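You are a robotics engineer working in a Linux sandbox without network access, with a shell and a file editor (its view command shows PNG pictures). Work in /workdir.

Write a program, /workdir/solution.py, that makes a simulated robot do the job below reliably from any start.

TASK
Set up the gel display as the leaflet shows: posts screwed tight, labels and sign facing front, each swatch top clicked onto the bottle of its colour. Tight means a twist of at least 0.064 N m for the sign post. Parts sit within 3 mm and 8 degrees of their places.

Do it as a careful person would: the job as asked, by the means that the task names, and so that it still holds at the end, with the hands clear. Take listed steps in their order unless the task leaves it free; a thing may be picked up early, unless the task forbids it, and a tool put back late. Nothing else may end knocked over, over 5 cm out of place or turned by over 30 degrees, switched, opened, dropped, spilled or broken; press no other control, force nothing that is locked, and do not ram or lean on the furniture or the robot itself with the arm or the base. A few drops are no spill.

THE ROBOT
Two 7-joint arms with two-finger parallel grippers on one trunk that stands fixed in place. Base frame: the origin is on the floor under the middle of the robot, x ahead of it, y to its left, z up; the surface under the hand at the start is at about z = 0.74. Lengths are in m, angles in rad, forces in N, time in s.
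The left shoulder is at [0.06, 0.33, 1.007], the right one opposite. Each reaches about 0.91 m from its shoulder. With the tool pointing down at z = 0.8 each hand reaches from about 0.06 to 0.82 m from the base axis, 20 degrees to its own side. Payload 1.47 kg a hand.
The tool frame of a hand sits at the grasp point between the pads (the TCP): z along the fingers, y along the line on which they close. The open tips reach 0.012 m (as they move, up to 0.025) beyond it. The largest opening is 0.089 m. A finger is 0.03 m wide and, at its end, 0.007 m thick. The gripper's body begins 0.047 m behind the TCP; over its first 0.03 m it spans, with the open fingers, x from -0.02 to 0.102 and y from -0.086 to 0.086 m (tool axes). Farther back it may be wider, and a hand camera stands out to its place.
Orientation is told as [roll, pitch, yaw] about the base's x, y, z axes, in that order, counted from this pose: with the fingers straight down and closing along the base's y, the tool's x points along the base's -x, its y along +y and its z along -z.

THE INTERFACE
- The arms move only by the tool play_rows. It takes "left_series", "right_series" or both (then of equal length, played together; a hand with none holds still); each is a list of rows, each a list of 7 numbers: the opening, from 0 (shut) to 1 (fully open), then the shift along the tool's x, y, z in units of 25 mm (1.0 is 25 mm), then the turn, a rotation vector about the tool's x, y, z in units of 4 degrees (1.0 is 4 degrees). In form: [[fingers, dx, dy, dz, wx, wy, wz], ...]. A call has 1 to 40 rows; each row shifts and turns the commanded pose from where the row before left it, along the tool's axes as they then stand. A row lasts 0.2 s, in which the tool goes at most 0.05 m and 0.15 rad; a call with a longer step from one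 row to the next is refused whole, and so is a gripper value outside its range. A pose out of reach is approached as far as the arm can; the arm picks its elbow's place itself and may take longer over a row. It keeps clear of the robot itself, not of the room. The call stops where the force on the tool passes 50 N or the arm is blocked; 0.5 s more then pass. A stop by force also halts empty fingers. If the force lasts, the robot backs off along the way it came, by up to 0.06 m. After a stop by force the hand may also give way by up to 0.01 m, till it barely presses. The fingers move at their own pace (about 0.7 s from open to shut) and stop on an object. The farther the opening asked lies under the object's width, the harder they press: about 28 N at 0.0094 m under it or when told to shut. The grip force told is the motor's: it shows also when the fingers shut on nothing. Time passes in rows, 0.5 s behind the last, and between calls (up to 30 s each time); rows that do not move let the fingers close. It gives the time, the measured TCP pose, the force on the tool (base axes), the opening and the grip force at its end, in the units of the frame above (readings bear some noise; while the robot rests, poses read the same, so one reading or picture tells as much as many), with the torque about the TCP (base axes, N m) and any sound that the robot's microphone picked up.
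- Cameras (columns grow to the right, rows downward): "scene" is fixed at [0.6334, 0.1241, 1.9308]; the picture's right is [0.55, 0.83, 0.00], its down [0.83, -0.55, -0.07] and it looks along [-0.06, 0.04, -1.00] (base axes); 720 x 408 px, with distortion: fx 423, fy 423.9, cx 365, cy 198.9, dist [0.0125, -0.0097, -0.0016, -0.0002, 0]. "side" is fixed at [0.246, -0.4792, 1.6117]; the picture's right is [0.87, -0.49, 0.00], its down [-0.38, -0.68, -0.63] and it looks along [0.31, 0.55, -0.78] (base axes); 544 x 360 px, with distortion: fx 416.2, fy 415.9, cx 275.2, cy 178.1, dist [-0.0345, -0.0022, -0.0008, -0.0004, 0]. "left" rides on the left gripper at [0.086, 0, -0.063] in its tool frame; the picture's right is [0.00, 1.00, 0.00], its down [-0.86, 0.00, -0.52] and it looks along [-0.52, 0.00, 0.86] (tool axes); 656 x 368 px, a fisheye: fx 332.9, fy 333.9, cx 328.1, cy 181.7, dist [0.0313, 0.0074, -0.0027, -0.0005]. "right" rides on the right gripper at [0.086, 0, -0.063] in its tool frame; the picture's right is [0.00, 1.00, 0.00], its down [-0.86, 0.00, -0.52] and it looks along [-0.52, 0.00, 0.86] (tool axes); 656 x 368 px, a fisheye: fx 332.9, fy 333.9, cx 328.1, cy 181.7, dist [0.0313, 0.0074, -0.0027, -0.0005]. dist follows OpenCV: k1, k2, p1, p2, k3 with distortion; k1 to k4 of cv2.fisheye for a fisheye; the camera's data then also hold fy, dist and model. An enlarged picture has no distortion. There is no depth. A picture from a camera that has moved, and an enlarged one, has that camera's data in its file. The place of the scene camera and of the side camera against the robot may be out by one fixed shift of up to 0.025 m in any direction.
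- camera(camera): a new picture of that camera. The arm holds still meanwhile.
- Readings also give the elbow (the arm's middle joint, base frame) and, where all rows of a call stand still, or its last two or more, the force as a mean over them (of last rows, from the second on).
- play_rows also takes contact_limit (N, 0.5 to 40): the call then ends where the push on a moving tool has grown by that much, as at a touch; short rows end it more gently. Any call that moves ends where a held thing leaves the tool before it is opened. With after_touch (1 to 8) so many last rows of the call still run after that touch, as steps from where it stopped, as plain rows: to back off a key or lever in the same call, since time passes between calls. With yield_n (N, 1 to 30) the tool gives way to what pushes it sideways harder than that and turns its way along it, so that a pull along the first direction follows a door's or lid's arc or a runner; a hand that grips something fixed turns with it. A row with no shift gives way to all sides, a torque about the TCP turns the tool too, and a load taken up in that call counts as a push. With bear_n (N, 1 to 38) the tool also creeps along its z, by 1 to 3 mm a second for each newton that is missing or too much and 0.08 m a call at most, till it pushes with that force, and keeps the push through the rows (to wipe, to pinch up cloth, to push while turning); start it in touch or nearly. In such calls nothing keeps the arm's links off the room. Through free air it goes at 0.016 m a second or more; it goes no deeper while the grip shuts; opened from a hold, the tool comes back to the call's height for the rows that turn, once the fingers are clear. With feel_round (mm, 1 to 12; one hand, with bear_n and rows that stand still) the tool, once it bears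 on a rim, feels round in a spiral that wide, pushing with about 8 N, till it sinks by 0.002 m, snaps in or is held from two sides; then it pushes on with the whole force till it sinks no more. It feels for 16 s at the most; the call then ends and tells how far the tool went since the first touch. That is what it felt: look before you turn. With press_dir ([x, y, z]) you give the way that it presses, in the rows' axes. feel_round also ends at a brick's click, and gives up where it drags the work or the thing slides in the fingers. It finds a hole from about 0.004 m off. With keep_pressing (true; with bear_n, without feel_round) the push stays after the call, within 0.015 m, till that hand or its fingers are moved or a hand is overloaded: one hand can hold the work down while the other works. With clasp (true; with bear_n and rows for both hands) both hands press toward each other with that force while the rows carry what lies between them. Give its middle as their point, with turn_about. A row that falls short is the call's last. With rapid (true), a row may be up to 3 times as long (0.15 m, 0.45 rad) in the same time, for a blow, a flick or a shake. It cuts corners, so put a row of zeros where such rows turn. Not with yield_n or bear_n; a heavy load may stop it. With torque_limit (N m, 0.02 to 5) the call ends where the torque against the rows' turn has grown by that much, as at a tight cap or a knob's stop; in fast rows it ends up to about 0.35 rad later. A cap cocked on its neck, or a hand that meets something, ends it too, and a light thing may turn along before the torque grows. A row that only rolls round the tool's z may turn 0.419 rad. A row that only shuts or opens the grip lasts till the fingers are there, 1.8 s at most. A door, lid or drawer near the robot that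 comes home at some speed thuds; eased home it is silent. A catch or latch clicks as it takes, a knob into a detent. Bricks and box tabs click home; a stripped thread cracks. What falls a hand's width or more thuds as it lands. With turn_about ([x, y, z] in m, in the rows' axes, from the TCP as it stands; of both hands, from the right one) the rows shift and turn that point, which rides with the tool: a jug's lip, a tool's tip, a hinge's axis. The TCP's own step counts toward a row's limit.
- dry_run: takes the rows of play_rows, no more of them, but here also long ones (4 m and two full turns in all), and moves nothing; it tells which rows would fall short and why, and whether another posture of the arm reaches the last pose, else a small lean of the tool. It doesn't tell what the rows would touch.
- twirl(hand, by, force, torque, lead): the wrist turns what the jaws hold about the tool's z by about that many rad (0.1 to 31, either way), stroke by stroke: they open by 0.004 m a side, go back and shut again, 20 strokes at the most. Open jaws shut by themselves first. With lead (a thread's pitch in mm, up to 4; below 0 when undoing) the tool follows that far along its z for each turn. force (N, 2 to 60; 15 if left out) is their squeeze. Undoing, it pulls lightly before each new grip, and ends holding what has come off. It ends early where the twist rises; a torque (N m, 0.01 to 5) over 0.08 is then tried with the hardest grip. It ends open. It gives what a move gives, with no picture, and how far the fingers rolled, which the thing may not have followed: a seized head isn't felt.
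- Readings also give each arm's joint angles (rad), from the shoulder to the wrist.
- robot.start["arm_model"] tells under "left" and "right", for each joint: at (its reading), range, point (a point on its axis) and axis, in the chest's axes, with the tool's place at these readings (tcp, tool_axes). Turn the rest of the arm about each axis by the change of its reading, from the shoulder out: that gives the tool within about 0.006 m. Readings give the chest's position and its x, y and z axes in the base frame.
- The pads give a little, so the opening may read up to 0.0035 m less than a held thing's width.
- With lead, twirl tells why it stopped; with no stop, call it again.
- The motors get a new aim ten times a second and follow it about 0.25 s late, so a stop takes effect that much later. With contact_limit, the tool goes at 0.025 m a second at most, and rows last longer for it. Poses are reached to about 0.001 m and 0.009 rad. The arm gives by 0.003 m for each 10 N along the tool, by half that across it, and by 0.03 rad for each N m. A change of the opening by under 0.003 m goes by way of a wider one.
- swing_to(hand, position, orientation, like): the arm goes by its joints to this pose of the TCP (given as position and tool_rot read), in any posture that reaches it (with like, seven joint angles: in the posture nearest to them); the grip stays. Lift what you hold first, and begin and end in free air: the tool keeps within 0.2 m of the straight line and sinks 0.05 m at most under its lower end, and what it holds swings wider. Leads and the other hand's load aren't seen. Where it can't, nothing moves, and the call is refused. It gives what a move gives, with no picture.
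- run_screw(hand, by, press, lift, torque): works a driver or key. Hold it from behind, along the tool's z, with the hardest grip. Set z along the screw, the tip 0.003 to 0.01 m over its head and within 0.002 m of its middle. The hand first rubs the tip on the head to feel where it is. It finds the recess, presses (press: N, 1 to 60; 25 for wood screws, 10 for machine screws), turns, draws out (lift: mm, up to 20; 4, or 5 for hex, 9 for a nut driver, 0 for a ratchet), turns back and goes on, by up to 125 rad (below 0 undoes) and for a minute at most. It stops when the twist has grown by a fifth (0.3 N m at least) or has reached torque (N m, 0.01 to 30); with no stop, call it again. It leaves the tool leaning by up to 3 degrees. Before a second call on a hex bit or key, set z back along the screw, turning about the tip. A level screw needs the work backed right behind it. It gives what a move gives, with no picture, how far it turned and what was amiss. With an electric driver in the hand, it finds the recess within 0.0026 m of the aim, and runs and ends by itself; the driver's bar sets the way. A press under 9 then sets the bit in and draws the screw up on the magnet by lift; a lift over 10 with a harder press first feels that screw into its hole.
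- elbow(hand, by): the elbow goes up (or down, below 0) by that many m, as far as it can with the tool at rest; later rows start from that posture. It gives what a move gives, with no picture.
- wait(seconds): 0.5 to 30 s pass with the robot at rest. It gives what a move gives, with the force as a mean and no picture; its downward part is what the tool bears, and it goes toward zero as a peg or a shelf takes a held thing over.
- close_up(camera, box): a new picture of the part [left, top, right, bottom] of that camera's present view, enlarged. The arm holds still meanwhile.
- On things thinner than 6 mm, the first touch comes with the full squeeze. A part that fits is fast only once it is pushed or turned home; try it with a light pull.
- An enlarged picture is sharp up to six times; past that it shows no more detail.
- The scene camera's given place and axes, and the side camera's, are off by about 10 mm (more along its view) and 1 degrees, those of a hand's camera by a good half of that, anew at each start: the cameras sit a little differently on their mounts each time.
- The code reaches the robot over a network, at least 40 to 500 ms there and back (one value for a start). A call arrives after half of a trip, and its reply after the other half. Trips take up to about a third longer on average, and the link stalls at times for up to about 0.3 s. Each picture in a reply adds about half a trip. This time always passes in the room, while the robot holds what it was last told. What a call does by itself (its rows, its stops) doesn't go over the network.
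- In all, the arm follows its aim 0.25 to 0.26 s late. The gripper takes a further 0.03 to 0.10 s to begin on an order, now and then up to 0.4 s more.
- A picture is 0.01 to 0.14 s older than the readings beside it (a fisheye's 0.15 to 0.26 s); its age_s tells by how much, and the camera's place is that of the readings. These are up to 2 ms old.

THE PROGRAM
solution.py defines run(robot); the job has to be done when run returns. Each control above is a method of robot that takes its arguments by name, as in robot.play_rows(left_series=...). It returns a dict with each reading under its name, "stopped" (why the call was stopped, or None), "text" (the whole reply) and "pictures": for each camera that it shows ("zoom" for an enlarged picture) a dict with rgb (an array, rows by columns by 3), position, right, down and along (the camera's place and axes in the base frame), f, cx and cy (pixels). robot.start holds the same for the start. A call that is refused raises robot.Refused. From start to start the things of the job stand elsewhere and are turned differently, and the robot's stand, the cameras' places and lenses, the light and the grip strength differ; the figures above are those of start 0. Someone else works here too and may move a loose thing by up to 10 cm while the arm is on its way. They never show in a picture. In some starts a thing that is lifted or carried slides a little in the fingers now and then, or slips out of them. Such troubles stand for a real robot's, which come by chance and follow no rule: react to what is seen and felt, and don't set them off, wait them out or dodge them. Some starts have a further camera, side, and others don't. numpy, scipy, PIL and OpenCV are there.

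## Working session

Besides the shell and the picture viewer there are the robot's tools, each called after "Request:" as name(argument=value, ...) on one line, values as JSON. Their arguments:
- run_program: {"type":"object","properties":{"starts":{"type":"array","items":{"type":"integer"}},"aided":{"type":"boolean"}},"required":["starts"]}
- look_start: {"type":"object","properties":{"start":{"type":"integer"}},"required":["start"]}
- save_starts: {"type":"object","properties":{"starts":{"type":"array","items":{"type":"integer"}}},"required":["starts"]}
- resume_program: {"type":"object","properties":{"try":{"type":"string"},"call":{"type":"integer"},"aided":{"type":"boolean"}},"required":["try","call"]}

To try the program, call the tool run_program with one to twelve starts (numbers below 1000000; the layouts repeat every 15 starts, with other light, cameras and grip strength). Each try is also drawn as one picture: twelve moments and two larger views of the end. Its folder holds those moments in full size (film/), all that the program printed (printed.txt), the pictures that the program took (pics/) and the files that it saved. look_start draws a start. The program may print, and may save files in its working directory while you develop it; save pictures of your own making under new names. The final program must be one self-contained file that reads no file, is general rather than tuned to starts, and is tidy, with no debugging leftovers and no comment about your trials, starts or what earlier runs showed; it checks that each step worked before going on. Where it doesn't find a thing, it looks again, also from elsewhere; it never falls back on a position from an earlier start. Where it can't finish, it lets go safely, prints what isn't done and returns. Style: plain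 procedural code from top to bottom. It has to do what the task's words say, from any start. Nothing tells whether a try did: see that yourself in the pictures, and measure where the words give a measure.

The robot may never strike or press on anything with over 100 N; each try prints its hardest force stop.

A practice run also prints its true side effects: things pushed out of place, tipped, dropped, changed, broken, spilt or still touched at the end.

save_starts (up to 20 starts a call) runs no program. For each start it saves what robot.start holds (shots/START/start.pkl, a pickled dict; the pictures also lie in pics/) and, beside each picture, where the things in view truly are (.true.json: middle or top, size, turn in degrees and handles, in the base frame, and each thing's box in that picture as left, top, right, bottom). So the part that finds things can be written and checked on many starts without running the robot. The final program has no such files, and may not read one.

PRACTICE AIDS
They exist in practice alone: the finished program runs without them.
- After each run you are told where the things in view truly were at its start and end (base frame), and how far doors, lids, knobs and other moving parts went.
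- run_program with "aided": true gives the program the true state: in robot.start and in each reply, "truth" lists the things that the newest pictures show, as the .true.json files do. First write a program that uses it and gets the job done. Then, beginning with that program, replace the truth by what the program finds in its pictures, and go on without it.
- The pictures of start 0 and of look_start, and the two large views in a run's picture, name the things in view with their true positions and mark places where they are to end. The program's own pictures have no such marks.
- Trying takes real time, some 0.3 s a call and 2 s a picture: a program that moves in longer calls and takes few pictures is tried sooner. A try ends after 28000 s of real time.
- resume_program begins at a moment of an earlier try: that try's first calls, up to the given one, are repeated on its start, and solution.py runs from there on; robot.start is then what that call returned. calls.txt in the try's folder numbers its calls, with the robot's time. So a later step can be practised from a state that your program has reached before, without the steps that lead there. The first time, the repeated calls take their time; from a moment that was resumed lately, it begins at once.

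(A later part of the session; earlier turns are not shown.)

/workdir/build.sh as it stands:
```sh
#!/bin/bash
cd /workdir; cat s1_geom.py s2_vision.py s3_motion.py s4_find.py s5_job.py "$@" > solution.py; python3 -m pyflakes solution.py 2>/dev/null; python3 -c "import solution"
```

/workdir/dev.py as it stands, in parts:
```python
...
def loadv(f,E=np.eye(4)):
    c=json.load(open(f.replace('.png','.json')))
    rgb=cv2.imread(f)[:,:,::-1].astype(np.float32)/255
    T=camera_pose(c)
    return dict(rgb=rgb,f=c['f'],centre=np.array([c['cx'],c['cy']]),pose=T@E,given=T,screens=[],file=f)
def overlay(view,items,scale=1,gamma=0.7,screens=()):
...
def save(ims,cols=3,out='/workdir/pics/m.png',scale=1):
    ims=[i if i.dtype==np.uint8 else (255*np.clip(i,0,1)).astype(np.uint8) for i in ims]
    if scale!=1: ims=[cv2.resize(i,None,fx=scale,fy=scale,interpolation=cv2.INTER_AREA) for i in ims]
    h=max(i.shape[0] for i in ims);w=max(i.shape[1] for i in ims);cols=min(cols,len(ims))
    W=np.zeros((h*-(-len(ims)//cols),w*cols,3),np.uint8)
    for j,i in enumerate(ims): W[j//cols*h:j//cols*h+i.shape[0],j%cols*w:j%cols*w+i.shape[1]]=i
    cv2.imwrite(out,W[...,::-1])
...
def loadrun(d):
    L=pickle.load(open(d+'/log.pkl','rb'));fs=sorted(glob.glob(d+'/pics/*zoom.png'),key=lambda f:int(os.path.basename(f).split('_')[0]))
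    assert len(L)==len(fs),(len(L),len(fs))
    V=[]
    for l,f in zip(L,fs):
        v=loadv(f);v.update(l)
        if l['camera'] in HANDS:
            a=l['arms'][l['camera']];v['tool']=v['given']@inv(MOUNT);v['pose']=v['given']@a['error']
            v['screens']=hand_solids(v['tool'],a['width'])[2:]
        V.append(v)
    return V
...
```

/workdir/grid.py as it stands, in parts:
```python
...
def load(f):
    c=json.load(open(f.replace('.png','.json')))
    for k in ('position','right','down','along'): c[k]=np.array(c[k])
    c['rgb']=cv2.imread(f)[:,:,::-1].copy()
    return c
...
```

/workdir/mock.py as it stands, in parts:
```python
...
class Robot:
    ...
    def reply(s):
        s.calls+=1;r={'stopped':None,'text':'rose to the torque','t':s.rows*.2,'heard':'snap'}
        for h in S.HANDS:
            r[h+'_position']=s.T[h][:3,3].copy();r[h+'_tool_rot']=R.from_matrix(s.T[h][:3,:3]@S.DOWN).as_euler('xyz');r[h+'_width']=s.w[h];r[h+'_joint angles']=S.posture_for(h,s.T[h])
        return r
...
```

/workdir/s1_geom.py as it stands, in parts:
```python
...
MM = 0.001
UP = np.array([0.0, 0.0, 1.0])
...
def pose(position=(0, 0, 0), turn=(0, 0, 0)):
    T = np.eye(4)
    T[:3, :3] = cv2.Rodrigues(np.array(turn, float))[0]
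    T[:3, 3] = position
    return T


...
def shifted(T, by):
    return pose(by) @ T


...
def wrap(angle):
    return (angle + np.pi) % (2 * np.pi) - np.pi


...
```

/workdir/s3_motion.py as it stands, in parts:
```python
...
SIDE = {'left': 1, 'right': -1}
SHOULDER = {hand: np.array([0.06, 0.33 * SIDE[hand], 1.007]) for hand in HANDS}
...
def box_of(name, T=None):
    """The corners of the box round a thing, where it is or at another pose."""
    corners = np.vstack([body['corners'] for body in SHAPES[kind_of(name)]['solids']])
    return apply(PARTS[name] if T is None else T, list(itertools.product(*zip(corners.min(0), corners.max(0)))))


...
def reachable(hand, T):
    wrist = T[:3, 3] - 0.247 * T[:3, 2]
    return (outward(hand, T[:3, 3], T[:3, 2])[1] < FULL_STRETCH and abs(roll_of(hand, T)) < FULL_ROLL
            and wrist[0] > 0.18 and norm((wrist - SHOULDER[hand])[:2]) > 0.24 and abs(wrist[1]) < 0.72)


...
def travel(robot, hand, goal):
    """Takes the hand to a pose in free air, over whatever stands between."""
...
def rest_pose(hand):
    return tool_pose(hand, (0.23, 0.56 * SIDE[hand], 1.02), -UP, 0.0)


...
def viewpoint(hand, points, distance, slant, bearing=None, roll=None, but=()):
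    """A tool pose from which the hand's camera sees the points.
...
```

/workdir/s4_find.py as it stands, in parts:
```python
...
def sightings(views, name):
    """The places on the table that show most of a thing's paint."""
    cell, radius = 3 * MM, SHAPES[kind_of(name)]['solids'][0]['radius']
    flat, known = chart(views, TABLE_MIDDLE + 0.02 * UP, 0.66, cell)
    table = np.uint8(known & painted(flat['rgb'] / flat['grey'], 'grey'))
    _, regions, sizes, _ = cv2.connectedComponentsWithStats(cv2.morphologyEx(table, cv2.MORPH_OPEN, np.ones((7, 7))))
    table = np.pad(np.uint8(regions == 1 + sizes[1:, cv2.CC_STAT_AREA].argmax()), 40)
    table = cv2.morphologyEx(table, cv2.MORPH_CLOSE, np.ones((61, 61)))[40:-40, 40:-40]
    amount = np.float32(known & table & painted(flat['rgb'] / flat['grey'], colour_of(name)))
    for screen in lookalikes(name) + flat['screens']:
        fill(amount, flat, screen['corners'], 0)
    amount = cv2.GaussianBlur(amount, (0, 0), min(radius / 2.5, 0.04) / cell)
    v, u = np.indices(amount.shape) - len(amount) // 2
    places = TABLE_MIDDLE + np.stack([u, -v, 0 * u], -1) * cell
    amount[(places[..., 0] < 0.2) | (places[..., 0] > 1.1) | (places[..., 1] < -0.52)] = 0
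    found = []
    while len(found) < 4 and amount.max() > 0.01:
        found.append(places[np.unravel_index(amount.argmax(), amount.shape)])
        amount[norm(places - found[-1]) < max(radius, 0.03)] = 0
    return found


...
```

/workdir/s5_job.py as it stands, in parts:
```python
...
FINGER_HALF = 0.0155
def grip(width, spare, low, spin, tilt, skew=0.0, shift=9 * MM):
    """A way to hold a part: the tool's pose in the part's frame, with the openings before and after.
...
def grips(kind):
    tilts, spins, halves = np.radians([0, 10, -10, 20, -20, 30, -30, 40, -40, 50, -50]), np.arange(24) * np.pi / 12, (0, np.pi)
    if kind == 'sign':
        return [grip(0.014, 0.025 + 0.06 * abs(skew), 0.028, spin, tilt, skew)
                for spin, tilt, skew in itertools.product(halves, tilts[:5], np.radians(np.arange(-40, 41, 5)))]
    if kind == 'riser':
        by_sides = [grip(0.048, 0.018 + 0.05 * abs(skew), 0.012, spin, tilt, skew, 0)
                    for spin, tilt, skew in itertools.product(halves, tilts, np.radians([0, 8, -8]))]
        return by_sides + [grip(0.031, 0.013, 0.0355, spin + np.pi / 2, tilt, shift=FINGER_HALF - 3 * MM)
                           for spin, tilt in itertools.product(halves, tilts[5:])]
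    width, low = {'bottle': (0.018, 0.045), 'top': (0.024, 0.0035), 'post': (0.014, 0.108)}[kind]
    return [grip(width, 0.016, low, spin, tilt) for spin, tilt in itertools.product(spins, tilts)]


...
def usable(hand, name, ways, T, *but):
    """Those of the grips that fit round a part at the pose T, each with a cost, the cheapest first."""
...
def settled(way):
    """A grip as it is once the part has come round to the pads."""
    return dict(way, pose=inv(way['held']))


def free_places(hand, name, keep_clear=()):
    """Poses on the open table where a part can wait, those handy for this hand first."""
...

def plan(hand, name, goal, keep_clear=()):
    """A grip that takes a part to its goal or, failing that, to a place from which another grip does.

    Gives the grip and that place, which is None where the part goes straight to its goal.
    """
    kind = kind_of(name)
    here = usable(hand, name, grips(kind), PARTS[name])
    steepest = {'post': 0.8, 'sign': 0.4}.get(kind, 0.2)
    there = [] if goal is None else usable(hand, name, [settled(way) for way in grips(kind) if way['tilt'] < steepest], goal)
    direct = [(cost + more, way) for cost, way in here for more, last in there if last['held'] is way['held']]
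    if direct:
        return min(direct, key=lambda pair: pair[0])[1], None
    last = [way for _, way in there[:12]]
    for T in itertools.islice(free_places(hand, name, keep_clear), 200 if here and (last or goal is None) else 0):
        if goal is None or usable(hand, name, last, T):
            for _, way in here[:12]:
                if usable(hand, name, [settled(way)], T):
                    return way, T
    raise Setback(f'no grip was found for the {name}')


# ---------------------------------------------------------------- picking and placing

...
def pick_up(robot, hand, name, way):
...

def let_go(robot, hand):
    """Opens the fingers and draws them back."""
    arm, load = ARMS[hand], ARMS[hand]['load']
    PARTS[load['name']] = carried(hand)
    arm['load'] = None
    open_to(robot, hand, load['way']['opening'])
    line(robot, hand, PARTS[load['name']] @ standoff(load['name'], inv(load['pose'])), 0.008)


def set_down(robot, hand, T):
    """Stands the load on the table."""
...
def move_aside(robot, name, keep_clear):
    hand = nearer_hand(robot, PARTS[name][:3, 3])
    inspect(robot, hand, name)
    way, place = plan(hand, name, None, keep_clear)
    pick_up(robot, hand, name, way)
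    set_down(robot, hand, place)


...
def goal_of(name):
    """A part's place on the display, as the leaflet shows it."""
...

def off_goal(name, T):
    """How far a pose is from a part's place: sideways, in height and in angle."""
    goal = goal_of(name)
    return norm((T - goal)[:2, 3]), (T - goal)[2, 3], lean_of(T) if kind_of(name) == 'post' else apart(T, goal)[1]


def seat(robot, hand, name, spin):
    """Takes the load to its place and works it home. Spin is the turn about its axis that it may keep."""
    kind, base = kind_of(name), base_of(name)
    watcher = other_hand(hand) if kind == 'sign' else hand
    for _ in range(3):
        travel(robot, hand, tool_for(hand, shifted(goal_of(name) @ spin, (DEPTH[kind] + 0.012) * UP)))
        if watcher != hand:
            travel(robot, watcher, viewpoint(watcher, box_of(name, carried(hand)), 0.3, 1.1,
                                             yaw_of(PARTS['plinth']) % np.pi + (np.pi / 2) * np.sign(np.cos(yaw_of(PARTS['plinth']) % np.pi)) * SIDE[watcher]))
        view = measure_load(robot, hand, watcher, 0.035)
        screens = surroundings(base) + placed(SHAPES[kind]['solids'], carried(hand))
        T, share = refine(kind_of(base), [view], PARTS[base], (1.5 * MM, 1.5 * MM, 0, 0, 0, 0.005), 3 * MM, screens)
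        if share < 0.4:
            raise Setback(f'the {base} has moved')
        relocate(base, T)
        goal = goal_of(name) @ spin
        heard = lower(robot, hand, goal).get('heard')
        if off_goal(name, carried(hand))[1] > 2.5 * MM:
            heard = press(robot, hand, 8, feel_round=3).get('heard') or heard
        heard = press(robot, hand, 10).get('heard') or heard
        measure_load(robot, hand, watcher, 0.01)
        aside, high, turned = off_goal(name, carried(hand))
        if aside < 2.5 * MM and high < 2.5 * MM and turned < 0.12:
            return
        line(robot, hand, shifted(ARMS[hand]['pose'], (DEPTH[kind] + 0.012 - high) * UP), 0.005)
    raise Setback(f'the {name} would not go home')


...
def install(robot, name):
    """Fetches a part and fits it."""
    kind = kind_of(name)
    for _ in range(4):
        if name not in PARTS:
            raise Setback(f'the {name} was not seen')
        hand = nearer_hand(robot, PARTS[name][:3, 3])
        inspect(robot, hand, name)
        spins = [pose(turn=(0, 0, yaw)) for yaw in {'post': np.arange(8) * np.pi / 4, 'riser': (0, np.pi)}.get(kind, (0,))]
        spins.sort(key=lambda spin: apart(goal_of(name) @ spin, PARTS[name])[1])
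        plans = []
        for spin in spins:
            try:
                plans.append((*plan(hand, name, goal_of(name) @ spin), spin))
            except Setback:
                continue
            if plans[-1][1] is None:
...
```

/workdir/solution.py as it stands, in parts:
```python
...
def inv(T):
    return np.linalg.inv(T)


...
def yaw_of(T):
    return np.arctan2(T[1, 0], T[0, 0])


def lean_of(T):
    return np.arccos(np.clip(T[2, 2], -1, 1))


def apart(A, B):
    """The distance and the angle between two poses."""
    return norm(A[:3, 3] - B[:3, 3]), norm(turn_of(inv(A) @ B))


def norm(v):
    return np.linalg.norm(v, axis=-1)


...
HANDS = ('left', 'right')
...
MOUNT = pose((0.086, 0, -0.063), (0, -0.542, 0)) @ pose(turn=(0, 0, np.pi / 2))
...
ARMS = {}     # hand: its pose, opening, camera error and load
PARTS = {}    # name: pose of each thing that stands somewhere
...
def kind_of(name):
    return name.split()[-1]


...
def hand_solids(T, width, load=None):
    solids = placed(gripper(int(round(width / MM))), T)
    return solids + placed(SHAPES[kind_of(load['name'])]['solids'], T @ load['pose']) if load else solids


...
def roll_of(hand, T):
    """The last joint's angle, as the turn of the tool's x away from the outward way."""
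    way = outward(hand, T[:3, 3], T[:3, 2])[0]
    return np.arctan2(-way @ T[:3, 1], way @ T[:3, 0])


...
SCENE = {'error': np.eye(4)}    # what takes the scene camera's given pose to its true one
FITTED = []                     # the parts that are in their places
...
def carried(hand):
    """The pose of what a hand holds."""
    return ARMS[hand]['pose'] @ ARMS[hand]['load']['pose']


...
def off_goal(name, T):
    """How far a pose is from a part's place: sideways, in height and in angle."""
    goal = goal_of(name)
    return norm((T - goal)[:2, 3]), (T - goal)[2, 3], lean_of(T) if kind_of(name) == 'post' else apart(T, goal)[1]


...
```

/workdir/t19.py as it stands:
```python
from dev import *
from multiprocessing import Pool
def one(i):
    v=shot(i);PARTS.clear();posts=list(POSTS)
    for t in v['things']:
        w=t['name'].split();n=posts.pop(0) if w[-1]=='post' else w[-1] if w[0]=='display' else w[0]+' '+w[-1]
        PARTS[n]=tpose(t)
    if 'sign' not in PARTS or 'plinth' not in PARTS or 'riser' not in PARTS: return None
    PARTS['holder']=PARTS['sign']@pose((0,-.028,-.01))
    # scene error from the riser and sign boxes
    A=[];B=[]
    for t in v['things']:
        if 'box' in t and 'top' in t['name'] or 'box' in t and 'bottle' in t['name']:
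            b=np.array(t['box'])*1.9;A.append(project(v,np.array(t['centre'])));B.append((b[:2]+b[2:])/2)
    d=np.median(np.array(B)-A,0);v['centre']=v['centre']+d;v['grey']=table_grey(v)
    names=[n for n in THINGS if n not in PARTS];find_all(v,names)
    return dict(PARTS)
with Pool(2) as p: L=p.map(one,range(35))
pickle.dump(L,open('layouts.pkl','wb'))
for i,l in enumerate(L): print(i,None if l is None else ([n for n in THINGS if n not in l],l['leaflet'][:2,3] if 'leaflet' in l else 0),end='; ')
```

```bash
cd /workdir; export OMP_NUM_THREADS=1; python3 - <<'E'
s=open('s4_find.py').read()
s=s.replace("""    table = np.pad(np.uint8(regions == 1 + sizes[1:, cv2.CC_STAT_AREA].argmax()), 40)
""","""    table = np.pad(np.uint8(regions == np.argmax(np.r_[0, sizes[1:, cv2.CC_STAT_AREA]])), 40)
""")
open('s4_find.py','w').write(s)
E
./build.sh; sed -i "s/    d=np.median/    if not A: return None\n    d=np.median/" t19.py; python3 t19.py; echo; timeout 400 python3 mock.py 0 1 2 3
```

```text
0 ([], array([0.878, 0.129])); 1 ([], array([0.941, 0.135])); 2 ([], array([0.864, 0.014])); 3 ([], array([ 0.858, -0.043])); 4 ([], array([0.877, 0.119])); 5 ([], array([ 0.904, -0.034])); 6 ([], array([0.893, 0.024])); 7 ([], array([ 0.872, -0.026])); 8 ([], array([ 0.886, -0.03 ])); 9 ([], array([0.864, 0.018])); 10 ([], array([0.887, 0.147])); 11 ([], array([0.864, 0.201])); 12 ([], array([0.886, 0.058])); 13 ([], array([ 0.857, -0.011])); 14 ([], array([ 0.889, -0.002])); 15 ([], array([0.891, 0.13 ])); 16 ([], array([0.94 , 0.134])); 17 ([], array([0.878, 0.021])); 18 ([], array([ 0.864, -0.04 ])); 19 ([], array([0.869, 0.116])); 20 ([], array([ 0.9 , -0.03])); 21 ([], array([0.893, 0.013])); 22 (['leaflet', 'teal top', 'purple top', 'pink top'], 0); 23 ([], array([ 0.877, -0.037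])); 24 ([], array([0.862, 0.023])); 25 ([], array([0.882, 0.145])); 26 ([], array([0.867, 0.203])); 27 ([], array([0.881, 0.063])); 28 ([], array([ 0.856, -0.017])); 29 ([], array([ 0.88 , -0.004])); 30 ([], array([0.888, 0.14 ])); 31 ([], array([0.937, 0.129])); 32 (['green top'], array([0.86 , 0.018])); 33 ([], array([ 0.858, -0.036])); 34 ([], array([0.869, 0.109])); 
0 P(0.46,0.04,-160) greTl teaB pliPl firP10 firP secP10 secP risR30 risR redB10 oraB yelB greB redT oraT yelT greTl teaB bluB purB pinB teaT bluT purT pinT sigS22 t=1023 calls=507 cpu=17 
1 P(0.47,0.03,-157) greT pliPl firP30 firP secP20 secP risR30 risR redB oraB yelB greB redT oraT yelT10 greT teaB bluB purB pinB teaT bluT purT pinT sigS52 t=1008 calls=498 cpu=15 
2 P(0.46,0.03,-18) pliPl firP10 firP secP secP risR40 risR redB oraB yelB10 greB redT oraT yelT greT teaB bluB purB pinB teaT bluT purT pinT sigS15 t=991 calls=478 cpu=16 
3 P(0.49,-0.01,-23) pliP firP firP secP secP risR30 risR redB oraB yelB greB redT oraT yelT greT teaB bluB purB pinB teaT bluTl purT pinT sigS7 t=985 calls=479 cpu=16 
```

```bash
cd /workdir; export OMP_NUM_THREADS=1; timeout 550 python3 mock.py 4 5 6 7 8 9 10 11 12 13 14
```

```text
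4 P(0.46,0.03,-165) pliPl firP20 firP secP10 secP t=251 calls=113 cpu=4 FAIL no grip was found for the riser @install
5 P(0.48,0.02,-178) pliPl firP10 firP secP10 secP risR30 risR redB oraB yelB greB redT oraT yelT greT teaB bluB10 purB pinB10 teaT bluT purT pinT sigS22 t=983 calls=474 cpu=18 
6 P(0.48,-0.01,34) pliPl firP10 firP secP10 secP risR12 t=309 calls=144 cpu=4 FAIL the riser would not go home @install>seat
7 P(0.50,0.02,105) pliPl firP10 firP secP10 secP risR30 risR redB oraB yelB greB redT oraT yelT greT teaB bluB purB pinB teaT bluT10 purT pinT sigS22 t=944 calls=471 cpu=18 
8 P(0.48,-0.02,-12) bluT pliP firP10 firP secP10 secP risR40 risR redB20 redB oraB yelB10 greB redT oraT yelT greT teaB bluB purB pinB teaT bluT purT pinT sigS15 t=1052 calls=515 cpu=19 
9 P(0.46,0.01,-9) pliPl firP10 firP secP secP risR30 risR t=345 calls=161 cpu=5 FAIL the riser would not go home @install>seat
10 P(0.43,0.08,-61) bluT pliPl firP20 firP secP10 secP risR40 risR t=379 calls=177 cpu=6 FAIL the riser would not go home @install>seat
11 P(0.49,0.01,68) bluT redT pliPl firP10 firP secP10 secP risR32 risR redB oraB yelB greB redT oraT yelTl20 yelTl greT teaB bluB purB pinB teaT bluT purT pinT sigS22 t=1110 calls=542 cpu=20 
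12 P(0.46,0.00,-7) pliPl firP10 firP secP10 secP risR10 redB oraB yelB20 yelB greB redT oraT yelT greT teaB bluB purB pinB teaT bluT purT pinT sigS15 t=957 calls=474 cpu=18 
13 P(0.49,0.02,-172) firP10 firP secP10 secP risR40 risR t=240 calls=125 cpu=3 FAIL the riser would not go home @install>seat
14 P(0.46,0.03,-169) pliPl firP10 firP secP secP risR30 risR t=329 calls=158 cpu=4 FAIL the riser would not go home @install>seat
```

```bash
cd /workdir; cat > dbg.py <<'E'


# ======== development hooks (not part of the final program)
import pickle as _pk, time as _time, sys as _sys, traceback as _tb
np.set_printoptions(precision=4, suppress=True, linewidth=200)
LOG = []; TRUTH = {}; _F = open('debug.txt', 'w'); _N = [0, 0.0, 0]
def say(*a): print(f'{_N[0]:4d} {_N[1]:6.1f}', *a, file=_F, flush=True)
def _truth(reply):
    seen = {}
    for t in reply.get('truth') or []:
        k = seen[t['name']] = seen.get(t['name'], -1) + 1
        TRUTH[t['name'] + (str(k) if t['name'] == 'sign post' else '')] = t
def _chain(depth=2):
    fr = _sys._getframe(depth); chain = []
    while fr and fr.f_code.co_name != 'run' and len(chain) < 9:
        if not fr.f_code.co_name.startswith(('<', '_')): chain.append(fr.f_code.co_name)
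        fr = fr.f_back
    return chain
def _p(T): return f'({T[0,3]*1000:.1f} {T[1,3]*1000:.1f} {T[2,3]*1000:.1f} y{np.degrees(yaw_of(T)):.1f} l{np.degrees(lean_of(T)):.1f})'
class _Spy:
    def __init__(self, robot): self._r = robot; self.start = robot.start; self.Refused = robot.Refused; _truth(robot.start)
    def __getattr__(self, name):
        f = getattr(self._r, name)
        def call(**kw):
            _N[0] += 1
            r = f(**kw); _truth(r); _N[1] = r.get('t', _N[1])
            if name == 'close_up':
                _N[2] += 1
                LOG.append(dict(n=_N[0], camera=kw['camera'], chain=_chain(), truth=dict(TRUTH), fits=[], fitted=list(FITTED),
                                arms={h: dict(a, load=a['load'] and dict(a['load'])) for h, a in ARMS.items()}, parts=dict(PARTS), scene=SCENE['error']))
            elif r.get('stopped') or r.get('heard') or name in ('twirl', 'elbow', 'swing_to') or any(k in kw for k in ('bear_n', 'contact_limit')):
                h = kw.get('hand') or ('left' if 'left_series' in kw else 'right')
                say(' ', name, '<'.join(_chain()[:3]), {k: v for k, v in kw.items() if 'series' not in k and k not in ('position', 'orientation', 'like', 'press_dir', 'hand')},
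                    'z', r[h + '_position'][2], 'F', r[h + '_contact_force'], 'w', r[h + '_width'], *(f'{k}={str(v)[:90]}' for k, v in r.items() if v and (k in ('stopped', 'heard', 'fingers rolled') or 'since' in k)),
                    *([np.array(r[h + '_joint angles']).round(1)] if name in ('elbow', 'swing_to') else []))
            return r
        return call
def _wrap(name, before=None, after=None):
    f = globals()[name]
    def g(*a, **k):
        if before: before(*a, **k)
        r = f(*a, **k)
        if after: after(r, *a, **k)
        return r
    g.__code__ = g.__code__.replace(co_name='_w'); globals()[name] = g
def _true(name):
    k = kind_of(name); P = PARTS.get(name)
    c = [t for n, t in TRUTH.items() if k in n.rstrip('01').split()[-1:] and (k not in ('bottle', 'top') or n.split()[0] == name.split()[0])]
    if not c or P is None: return ''
    t = min(c, key=lambda t: norm(np.array(t['centre'][:2]) - P[:2, 3]))
    return f"true ({t['centre'][0]*1000:.0f} {t['centre'][1]*1000:.0f} {t['foot_top_z'][0]*1000:.0f} y{t['yaw']:.0f} l{t['tilt']:.0f})"
def _refined(r, kind, views, T, *a):
    c = _chain(3)
    if c[0] in ('search', 'nail_side'): return
    LOG[-1]['fits'].append((kind, r[0])); say('  refine', c[0], kind, f'pic{_N[2]} share {r[1]:.2f} d', ((r[0] - T)[:3, 3] * 1000).round(1), f'{np.degrees(apart(r[0], T)[1]):.1f}')
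_wrap('refine', after=_refined)
_wrap('align', after=lambda r, *a: _chain(3)[0] != 'refine' and say('  align', _chain(3)[0], f'pic{_N[2]} share {r[1]:.2f} p', (r[0] * 1000).round(1)))
_wrap('inspect', after=lambda r, robot, hand, name: say(' inspected', name, _p(PARTS[name]), _true(name)))
_wrap('calibrate', after=lambda r, robot, hand: say('calibrated', hand, _p(PARTS['plinth']), _true('plinth')))
_wrap('close_on', before=lambda robot, hand, name, way: say(' close_on', hand, name, f"cost {np.degrees(way['cost']):.0f} roll {roll_of(hand, PARTS[name] @ way['pose']):.2f}"),
      after=lambda r, robot, hand, name, way: say('  width', ARMS[hand]['width'], 'err', ((ARMS[hand]['pose'] - PARTS[name] @ way['pose'])[:3, 3] * 1000).round(1)))
def _loaded(r, robot, hand, *a):
    n = ARMS[hand]['load']['name']; LOG[-1]['fits'].append((kind_of(n), carried(hand)))
    try: o = off_goal(n, carried(hand)); o = f'off {o[0]*1000:.1f} {o[1]*1000:.1f} {np.degrees(o[2]):.1f}'
    except KeyError: o = ''
    say('  load', _p(carried(hand)), o, 'w', ARMS[hand]['width'])
_wrap('measure_load', after=_loaded)
_wrap('install', before=lambda robot, name: say('INSTALL', name), after=lambda r, robot, name: say(' done', name, _p(PARTS[name]), _true(name)))
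_wrap('move_aside', before=lambda robot, name, *a: say('ASIDE', name))
_wrap('set_down', before=lambda robot, hand, T: say(' set_down', _p(T)))
_wrap('pull', before=lambda robot, peg, poses: say('PULL', _p(poses[0]), _p(poses[-1])))
_wrap('find_all', after=lambda r, view, names: say('found', 'missing', [n for n in names if n not in PARTS], 'plinth' in PARTS and _p(PARTS['plinth'])))
_Setback = Setback
class Setback(_Setback):
    def __init__(self, text):
        super().__init__(text)
        if _chain()[0] != 'plan': say('SETBACK', text, '<'.join(_chain()))
_run = run
def run(robot):
    t0 = _time.process_time()
    try: _run(_Spy(robot))
    except Exception as e:
        say(_tb.format_exc()); print('ERROR', repr(e))
    finally:
        _pk.dump(LOG, open('log.pkl', 'wb')); say('cpu', round(_time.process_time() - t0))
E
python3 - <<'E'
s=open('/workdir/dev.py').read()
s=s.replace("v['screens']=hand_solids(v['tool'],a['width'])[2:]","v['screens']=hand_solids(v['tool'],a['width'])[2:];v['grey']=a.get('grey')")
s+='''
def pics(d,ks,scale=.5,cols=4,all=False):
    L=pickle.load(open(d+'/log.pkl','rb'));fs=sorted(glob.glob(d+'/pics/*zoom.png'),key=lambda f:int(os.path.basename(f).split('_')[0]));ims=[]
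    for k in ks:
        l=L[k-1];v=loadv(fs[k-1])
        if l['camera'] in HANDS:
            a=l['arms'][l['camera']];v['pose']=v['given']@a['error'];v['screens']=hand_solids(v['given']@inv(MOUNT),a['width'])[2:]
        else: v['pose']=l['scene']@v['given']
        im=overlay(v,[(kind_of(n),T) for n,T in l['parts'].items()] if all else l['fits']);cv2.putText(im,f"{k} {l['chain'][1:3]}",(5,25),0,.7,(255,255,0),2);ims.append(im)
    save(ims,cols,scale=scale)
'''
open('/workdir/dev.py','w').write(s)
E
cat > pv.py <<'E'
from dev import *
a=sys.argv[2:];ks=[int(k) for k in a if k.isdigit()]
pics('runs/'+sys.argv[1],ks,scale=.5 if len(ks)>3 else .8,cols=4 if len(ks)<=8 else 6,all='all' in a)
E
cp solution.py /tmp/sol_mock.py
```

```text
(no output)
```

```bash
cd /workdir; cat > t20.py <<'E'
from dev import *
L=pickle.load(open('layouts.pkl','rb'))
for h in HANDS: ARMS[h]=dict(pose=rest_pose(h),width=.08,load=None)
for i in list(range(15))+[19,34]:
    T=L[i]['riser'];out=[]
    for fam in ('side','side8','side16','pocket','pocket8'):
        best=None
        for tilt in sorted(np.radians(np.arange(-65,66,5)),key=abs):
            for spin in (0,np.pi):
                for sk in {'side':(0,),'side8':(8,-8),'side16':(16,-16),'pocket':(0,),'pocket8':(8,-8)}[fam]:
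                    if 'pocket' in fam and abs(tilt)<.45: continue
                    g=grip(.048,.02,.012,spin,tilt,np.radians(sk),0) if 'side' in fam else grip(.031,.013,.0355,spin+np.pi/2,tilt,np.radians(sk),FINGER_HALF-.003)
                    P=T@g['pose']
                    if best is None and reachable('left',P) and reachable('left',shifted(P,.025*UP)): best=round(abs(np.degrees(tilt)))
        out.append(f'{fam}:{best}')
    d=T[:2,3]-SHOULDER['left'][:2];print(i,T[:2,3],f'r {norm(d):.3f} rel yaw {np.degrees(wrap(2*(yaw_of(T)-np.arctan2(d[1],d[0]))))/2:.0f}',*out)
E
python3 t20.py
```

```text
0 [0.834 0.529] r 0.799 rel yaw -88 side:None side8:None side16:None pocket:30 pocket8:30
1 [0.844 0.455] r 0.794 rel yaw 64 side:None side8:None side16:15 pocket:30 pocket8:30
2 [0.882 0.39 ] r 0.824 rel yaw -33 side:40 side8:30 side16:25 pocket:None pocket8:None
3 [0.869 0.248] r 0.813 rel yaw 21 side:30 side8:25 side16:25 pocket:None pocket8:None
4 [0.903 0.511] r 0.862 rel yaw -65 side:None side8:None side16:None pocket:55 pocket8:50
5 [0.857 0.375] r 0.798 rel yaw -87 side:None side8:None side16:None pocket:30 pocket8:30
6 [0.782 0.348] r 0.722 rel yaw 83 side:None side8:0 side16:0 pocket:30 pocket8:30
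7 [0.799 0.145] r 0.762 rel yaw -86 side:None side8:None side16:0 pocket:30 pocket8:30
8 [0.908 0.276] r 0.850 rel yaw -8 side:40 side8:40 side16:35 pocket:None pocket8:None
9 [0.859 0.427] r 0.805 rel yaw -88 side:None side8:None side16:None pocket:30 pocket8:30
10 [0.858 0.525] r 0.821 rel yaw 13 side:30 side8:30 side16:25 pocket:None pocket8:None
11 [0.792 0.54 ] r 0.762 rel yaw 66 side:50 side8:15 side16:0 pocket:30 pocket8:30
12 [0.769 0.326] r 0.709 rel yaw -83 side:5 side8:0 side16:0 pocket:30 pocket8:30
13 [0.905 0.254] r 0.848 rel yaw 4 side:40 side8:40 side16:40 pocket:None pocket8:None
14 [0.838 0.358] r 0.779 rel yaw 84 side:None side8:None side16:10 pocket:30 pocket8:30
19 [0.903 0.511] r 0.862 rel yaw -65 side:None side8:None side16:None pocket:55 pocket8:50
34 [0.903 0.511] r 0.862 rel yaw -65 side:None side8:None side16:None pocket:55 pocket8:50
```

```bash
cd /workdir; python3 - <<'E'
s=open('s5_job.py').read()
s=s.replace("""        return by_sides + [grip(0.031, 0.013, 0.0355, spin + np.pi / 2, tilt, shift=FINGER_HALF - 3 * MM)
                           for spin, tilt in itertools.product(halves, tilts[5:])]""",
"""        return by_sides + [grip(0.031, 0.013, 0.0355, spin + np.pi / 2, side * tilt, shift=FINGER_HALF - 3 * MM)
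                           for spin, side, tilt in itertools.product(halves, (1, -1), np.radians(np.arange(30, 61, 5)))]""")
a=s.index("def plan(");b=s.index("# ---------------------------------------------------------------- picking")
s=s[:a]+'''def plan(hand, name, goals, keep_clear=()):
    """A grip that takes a part to one of its goals or, failing that, to a place from which another grip does.

    Gives the grip, the pose to which it takes the part, and whether that is a goal.
    """
    kind = kind_of(name)
    steepest = {'post': 0.8, 'sign': 0.4}.get(kind, 0.2)
    here = usable(hand, name, grips(kind), PARTS[name])
    direct = [(cost + more, way, goal) for cost, way in [pair for pair in here if pair[1]['tilt'] < steepest][:40]
              for goal in goals for more, _ in usable(hand, name, [settled(way)], goal)]
    if direct:
        return *min(direct, key=lambda option: option[0])[1:], True
    upright = [way for way in grips(kind) if way['cost'] == 0]
    last = [way for goal in goals[:2] for _, way in usable(hand, name, upright, goal)[:8]]
    for T in itertools.islice(free_places(hand, name, keep_clear), 200 if here and (last or not goals) else 0):
        if not goals or usable(hand, name, last, T):
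            for _, way in here[:12]:
                if usable(hand, name, [settled(way)], T):
                    return way, T, False
    raise Setback(f'no grip was found for the {name}')


'''+s[b:]
s=s.replace("way, place = plan(hand, name, None, keep_clear)","way, place, _ = plan(hand, name, [], keep_clear)")
a=s.index("        spins = [pose(");b=s.index("        let_go(robot, hand)\n        if kind == 'post'")
s=s[:a]+'''        way, place, final = plan(hand, name, goals_of(name))
        pick_up(robot, hand, name, way)
        if not final:
            set_down(robot, hand, place)
            continue
        seat(robot, hand, name, inv(goal_of(name)) @ place)
'''+s[b:]
a=s.index("def off_goal(");b=s.index("def seat(")
s=s[:a]+'''def goals_of(name):
    """A part's place, in each of the turns that look alike."""
    count = {'post': 8, 'riser': 2}.get(kind_of(name), 1)
    return [goal_of(name) @ pose(turn=(0, 0, 2 * np.pi * k / count)) for k in range(count)]


def off_goal(name, T):
    """How far a pose is from a part's place: sideways, in height and in angle."""
    off = (T - goal_of(name))[:3, 3]
    return norm(off[:2]), off[2], lean_of(T) if kind_of(name) == 'post' else min(apart(T, goal)[1] for goal in goals_of(name))


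'''+s[b:]
s=s.replace("""            travel(robot, watcher, viewpoint(watcher, box_of(name, carried(hand)), 0.3, 1.1,
                                             yaw_of(PARTS['plinth']) % np.pi + (np.pi / 2) * np.sign(np.cos(yaw_of(PARTS['plinth']) % np.pi)) * SIDE[watcher]))
""","""            side = PARTS['plinth'][:2, 1] * np.sign(PARTS['plinth'][:2, 1] @ (SHOULDER[watcher] - carried(hand)[:3, 3])[:2])
            travel(robot, watcher, viewpoint(watcher, box_of(name, carried(hand)), 0.28, 1.0, np.arctan2(side[1], side[0])))
""")
open('s5_job.py','w').write(s)
E
./build.sh; export OMP_NUM_THREADS=1; timeout 550 python3 mock.py 4 6 9 10 13 14; ./build.sh dbg.py
```

```text
4 P(0.46,0.03,-165) pliPl firP20 firP secP10 secP risR55 risR redB oraB yelB20 yelB greB redT oraT yelT greT teaB bluB purB pinB teaT bluT purT pinT sigS30 t=982 calls=482 cpu=16 
6 P(0.48,-0.01,34) pliPl firP10 firP secP10 secP risR12 redB oraB yelB greB redT oraT yelT greT teaB bluB purB pinB teaT bluTl purT pinT sigS30 t=966 calls=468 cpu=16 
9 P(0.46,0.01,-9) pliPl firP10 firP secP secP risR30 risR redB oraB yelB10 greB redT oraT yelT greT teaB bluB purB pinB teaT bluT purT pinT sigS15 t=1009 calls=485 cpu=17 
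10 P(0.43,0.08,-61) bluT pliPl firP20 firP secP10 secP risR40 risR redB10 oraB yelB greB redT oraT yelT greT teaB bluB purB pinB teaT bluT purT pinT sigS30 t=1041 calls=498 cpu=17 
13 P(0.49,0.02,-172) firP10 firP secP10 secP risR40 risR redB oraB yelB greB redT oraT yelT greT teaB bluB purB pinB teaT bluT purT pinT sigS15 t=864 calls=439 cpu=15 
14 P(0.46,0.03,-169) pliPl firP10 firP secP secP risR30 risR redB10 oraB yelB greB redT oraT yelT greT teaB bluB purB pinB teaT bluT purT20 purT pinT sigS15 t=990 calls=490 cpu=17 
```

Request:
run_program(starts=[0,13], aided=true)

```text
start 0: the program ran to its end; ended at 575 s after 180 calls; force stops 0; side effects: none; picture: runs/017_start0/film.png
truly, at the start (base frame, m): display plinth middle [0.716, 0.171, 0.757], turned -173.0 degrees; display sign middle [0.795, -0.126, 0.777], turned -82.0 degrees; display riser middle [0.834, 0.529, 0.761], turned 106.0 degrees; red gel bottle middle [0.763, 0.357, 0.776], turned -90.0 degrees; orange gel bottle middle [0.527, 0.378, 0.776], turned -68.0 degrees; yellow gel bottle middle [0.726, 0.303, 0.776], turned -77.0 degrees; green gel bottle middle [0.739, 0.405, 0.776], turned -8.0 degrees; teal gel bottle middle [0.534, 0.223, 0.776], turned -94.0 degrees; blue gel bottle middle [0.681, 0.382, 0.776], turned -80.0 degrees; purple gel bottle middle [0.734, 0.488, 0.776], turned -92.0 degrees; pink gel bottle middle [0.674, 0.503, 0.776], turned -58.0 degrees; sign post middle [0.733, -0.09, 0.829], turned -82.0 degrees; sign post middle [0.746, -0.179, 0.829], turned -82.0 degrees; red swatch top middle [0.552, -0.122, 0.758], turned -108.0 degrees; orange swatch top middle [0.665, -0.291, 0.758], turned -58.0 degrees; yellow swatch top middle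 [0.66, -0.047, 0.758], turned 55.0 degrees
truly, at the end (base frame, m): display plinth middle [0.455, 0.06, 0.757], turned -171.0 degrees; display sign middle [0.795, -0.126, 0.777], turned -82.0 degrees; display riser middle [0.834, 0.529, 0.761], turned 106.0 degrees; red gel bottle middle [0.763, 0.357, 0.776], turned -90.0 degrees; orange gel bottle middle [0.527, 0.378, 0.776], turned -68.0 degrees; yellow gel bottle middle [0.726, 0.303, 0.776], turned -77.0 degrees; green gel bottle middle [0.739, 0.405, 0.776], turned -8.0 degrees; teal gel bottle middle [0.37, 0.219, 0.776], turned 1.0 degrees; blue gel bottle middle [0.681, 0.382, 0.776], turned -80.0 degrees; purple gel bottle middle [0.734, 0.488, 0.776], turned -92.0 degrees; pink gel bottle middle [0.674, 0.503, 0.776], turned -58.0 degrees; sign post middle [0.424, 0.039, 0.769], turned -49.0 degrees; sign post middle [0.573, 0.018, 0.842], turned -68.0 degrees; red swatch top middle [0.552, -0.122, 0.758], turned -108.0 degrees; orange swatch top middle [0.665, -0.291, 0.758], turned -58.0 degrees; yellow swatch top middle [0.66, -0.047, 0.758], turned 55.0 degrees
ERROR Setback('the second post has moved')

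start 13: the program ran to its end; ended at 308 s after 77 calls; force stops 0; side effects: gel post0 is still touched; picture: runs/017_start13/film.png
truly, at the start (base frame, m): display plinth middle [0.491, 0.022, 0.757], turned -172.0 degrees; display sign middle [0.795, -0.212, 0.777], turned -91.0 degrees; display riser middle [0.905, 0.254, 0.761], turned -1.0 degrees; red gel bottle middle [0.747, 0.378, 0.776], turned -72.0 degrees; orange gel bottle middle [0.528, 0.246, 0.776], turned -92.0 degrees; yellow gel bottle middle [0.705, 0.085, 0.776], turned 97.0 degrees; green gel bottle middle [0.548, 0.451, 0.776], turned 26.0 degrees; teal gel bottle middle [0.686, 0.186, 0.776], turned -65.0 degrees; blue gel bottle middle [0.697, 0.253, 0.776], turned -67.0 degrees; purple gel bottle middle [0.589, 0.312, 0.776], turned -95.0 degrees; pink gel bottle middle [0.581, 0.382, 0.776], turned -74.0 degrees; sign post middle [0.74, -0.166, 0.829], turned -91.0 degrees; sign post middle [0.739, -0.256, 0.829], turned -91.0 degrees; red swatch top middle [0.517, -0.264, 0.758], turned 30.0 degrees; orange swatch top middle [0.753, -0.388, 0.758], turned -74.0 degrees; yellow swatch top middle [0.623, -0.113, 0.758], turned -163.0 degrees
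truly, at the end (base frame, m): display plinth middle [0.481, 0.015, 0.776], turned -171.0 degrees; display sign middle [0.795, -0.212, 0.777], turned -91.0 degrees; display riser middle [0.905, 0.254, 0.761], turned -1.0 degrees; red gel bottle middle [0.747, 0.378, 0.776], turned -72.0 degrees; orange gel bottle middle [0.528, 0.246, 0.776], turned -92.0 degrees; yellow gel bottle middle [0.705, 0.085, 0.776], turned 97.0 degrees; green gel bottle middle [0.548, 0.451, 0.776], turned 26.0 degrees; teal gel bottle middle [0.686, 0.186, 0.776], turned -65.0 degrees; blue gel bottle middle [0.697, 0.253, 0.776], turned -67.0 degrees; purple gel bottle middle [0.589, 0.312, 0.776], turned -95.0 degrees; pink gel bottle middle [0.581, 0.382, 0.776], turned -74.0 degrees; sign post middle [0.392, -0.054, 0.88], turned -86.0 degrees; sign post middle [0.607, -0.022, 0.851], turned -76.0 degrees; red swatch top middle [0.517, -0.264, 0.758], turned 30.0 degrees; orange swatch top middle [0.753, -0.388, 0.758], turned -74.0 degrees; yellow swatch top middle [0.623, -0.113, 0.758], turned -163.0 degrees
ERROR Setback('the plinth has moved')
```

```bash
cd /workdir; cut -c1-230 runs/017_start0/debug.txt | grep -v "^  \|Traceback" | head -150
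```

```text
 103  313.6   align calibrate pic37 share 0.97 p [-0.2 -0.1 -0.1 -0.1  0.4 -1.1  1.3 -0.1  1.2]
 103  313.6 calibrated left (455.2 60.6 740.0 y-171.4 l0.0) true (455 60 740 y-171 l0)
 106  326.5   elbow travel<look_at<calibrate {'by': 0.3} z 1.0231 F [0.4, -0.2, 0.1] w 0.0889 [-0.5 -0.7 -0.3  2.5 -0.2  1.4  0.2]
 117  358.6   align calibrate pic42 share 0.98 p [ 1.6  0.1 -0.1  0.4 -4.7  3.3 -0.4  0.3 -4.6]
 117  358.6 calibrated right (455.6 60.4 740.0 y-171.6 l0.0) true (455 60 740 y-171 l0)
 117  358.6 INSTALL first post
 119  366.7   refine inspect post pic43 share 0.95 d [-0.1 -0.5  0. ] 0.0
 119  366.7   refine inspect post pic43 share 0.95 d [ 0. -0.  0.] 0.0
 119  366.7  inspected first post (746.9 -178.5 750.0 y0.0 l0.0) true (746 -179 750 y-82 l0)
 119  366.7  close_on right first post cost 10 roll -0.05
 122  374.4   refine close_on post pic44 share 0.68 d [ 0.5 -0.9  0. ] 0.0
 123  378.2   play_rows play<close_on<pick_up {'contact_limit': 5} z 0.8847 F [0.2, -0.3, -1.0] w 0.0296
 124  379.6   width 0.0142 err [-0.8  1.2 -0.6]
 128  387.9   align measure_load pic45 share 0.82 p [-7.4  0.7  3.4  2.2 34.7  0. ]
 128  387.9   load (573.3 13.8 786.3 y8.4 l2.0) off 2.1 21.3 2.0 w 0.0142
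 128  387.9   refine seat plinth pic45 share 0.99 d [0.2 0.4 0. ] 0.0
 130  392.1   play_rows play<lower<seat {'contact_limit': 3.0} z 0.9073 F [-0.4, 0.5, -0.5] w 0.0142 stopped=stopped in row 11 (right hand): the force on the tool changed by as much as was asked; the
 131  394.5   play_rows play<press<seat {'bear_n': 8, 'feel_round': 3} z 0.8991 F [0.8, -0.4, 0.7] w 0.0133 stopped=stopped in row 6 (right hand): it sank and bears again, or is held from two sides; the com the right tool went sin
 132  396.3   play_rows play<press<seat {'bear_n': 10} z 0.8991 F [-5.0, -3.3, 9.0] w 0.0133
 133  396.3   align measure_load pic46 share 0.92 p [  1.2   0.   -3.8  -0.3 -13.6   0. ]
 133  396.3   load (571.6 16.0 764.0 y8.5 l1.0) off 2.2 -1.0 1.0 w 0.0133
 135  400.8  close_on right first post cost 0 roll -0.08
 138  405.3   refine close_on post pic47 share 0.88 d [2.8 1.9 0. ] 0.0
 139  409.0   play_rows play<close_on<tighten {'contact_limit': 5} z 0.8968 F [0.3, -1.1, 0.0] w 0.0295
 140  410.6   width 0.0138 err [-0.4  0.5 -0.9]
 141  477.1   twirl tighten<install {'by': 25, 'force': 20, 'torque': 0.1, 'lead': 1.0} z 0.8933 F [-0.5, -0.7, -0.1] w 0.0218 stopped=the twist at the wrist rose to the torque asked for fingers rolled=18.012
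 143  481.0  done first post (573.7 16.2 762.0 y-171.7 l0.0) true (576 19 762 y-67 l0)
 143  481.0 INSTALL second post
 146  490.5   refine inspect post pic48 share 0.94 d [ 0.6 -1.2  0. ] 0.0
 146  490.5   refine inspect post pic48 share 0.94 d [ 0. -0.  0.] 0.0
 146  490.5  inspected second post (733.6 -89.2 750.0 y0.0 l0.0) true (733 -90 750 y-82 l0)
 146  490.5  close_on right second post cost 10 roll -0.19
 149  497.7   refine close_on post pic49 share 0.84 d [ 0.6 -0.8  0. ] 0.0
 150  501.5   play_rows play<close_on<pick_up {'contact_limit': 5} z 0.8841 F [-0.4, 0.7, 0.1] w 0.0297
 151  503.1   width 0.014 err [ 0.8  0.7 -1.1]
 155  512.3   align measure_load pic50 share 0.81 p [-7.   0.8  1.6  6.5 24.9 -0. ]
 155  512.3   load (353.8 -19.0 787.8 y8.2 l1.6) off 3.7 22.8 1.6 w 0.014
 155  512.3   refine seat plinth pic50 share 1.00 d [ 2.5 -1.   0. ] 1.2
 157  516.4   play_rows play<lower<seat {'contact_limit': 3.0} z 0.9081 F [-0.3, 0.4, 0.1] w 0.014 stopped=stopped in row 11 (right hand): the force on the tool changed by as much as was asked; the
 158  524.3   play_rows play<press<seat {'bear_n': 8, 'feel_round': 3} z 0.8984 F [0.3, -0.2, 1.4] w 0.014 stopped=stopped in row 6 (right hand): it sank and bears again, or is held from two sides; the com the right tool went sinc
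 159  526.1   play_rows play<press<seat {'bear_n': 10} z 0.8984 F [-2.5, -4.0, 9.3] w 0.014
 160  526.1   align measure_load pic51 share 0.76 p [ -1.8   0.    2.2  -5.1 -14.1   0. ]
 160  526.1   load (357.7 -22.7 758.2 y9.6 l0.5) off 4.5 -6.8 0.5 w 0.014
 163  531.0   align measure_load pic52 share 0.80 p [-2.5 -0.1 -3.   0.6 45.7  0. ]
 163  531.0   load (363.2 -15.8 790.7 y9.5 l2.7) off 4.6 25.7 2.7 w 0.014
 163  531.0   refine seat plinth pic52 share 1.00 d [ 0.5 -0.5  0. ] 0.5
 165  535.5   play_rows play<lower<seat {'contact_limit': 3.0} z 0.9065 F [0.1, -0.7, -1.3] w 0.014 stopped=stopped in row 12 (right hand): the force on the tool changed by as much as was asked; the
 166  553.3   play_rows play<press<seat {'bear_n': 8, 'feel_round': 3} z 0.897 F [-2.0, 1.0, 8.5] w 0.014 the right tool went since the first touch=[-0.0036, 0.0042, -0.0003]
 167  555.0   play_rows play<press<seat {'bear_n': 10} z 0.897 F [-1.6, 1.1, 8.6] w 0.014
 168  555.0   align measure_load pic53 share 0.83 p [ -0.8   0.1  -0.4   5.1 -38.4   0. ]
 168  555.0   load (352.2 -19.9 760.3 y7.8 l1.8) off 8.7 -4.7 1.8 w 0.014
 171  560.0   align measure_load pic54 share 0.81 p [-2.5 -0.1  1.8 -1.4 58.   0. ]
 171  560.0   load (364.5 -18.0 784.7 y10.0 l3.2) off 4.2 19.7 3.2 w 0.014
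 171  560.0   refine seat plinth pic54 share 1.00 d [-2.8  0.3  0. ] 0.7
 173  564.3   play_rows play<lower<seat {'contact_limit': 3.0} z 0.9056 F [-0.1, -1.1, 1.0] w 0.014 stopped=stopped in row 12 (right hand): the force on the tool changed by as much as was asked; the
 174  566.1   play_rows play<press<seat {'bear_n': 10} z 0.9053 F [1.1, 0.0, 7.9] w 0.014
 175  566.1   align measure_load pic55 share 0.86 p [  0.1   0.1   0.6  -2.5 -23.3   0. ]
 175  566.1   load (358.3 -18.0 765.7 y9.1 l1.2) off 1.3 0.7 1.2 w 0.014
 177  570.5  close_on right second post cost 0 roll 0.12
 180  574.5   refine close_on post pic56 share 0.05 d [-6.  -0.1  0. ] 0.0
 180  574.5 SETBACK the second post has moved close_on<tighten<install
<run_path>.Setback: the second post has moved

 180  574.5 cpu 44
```

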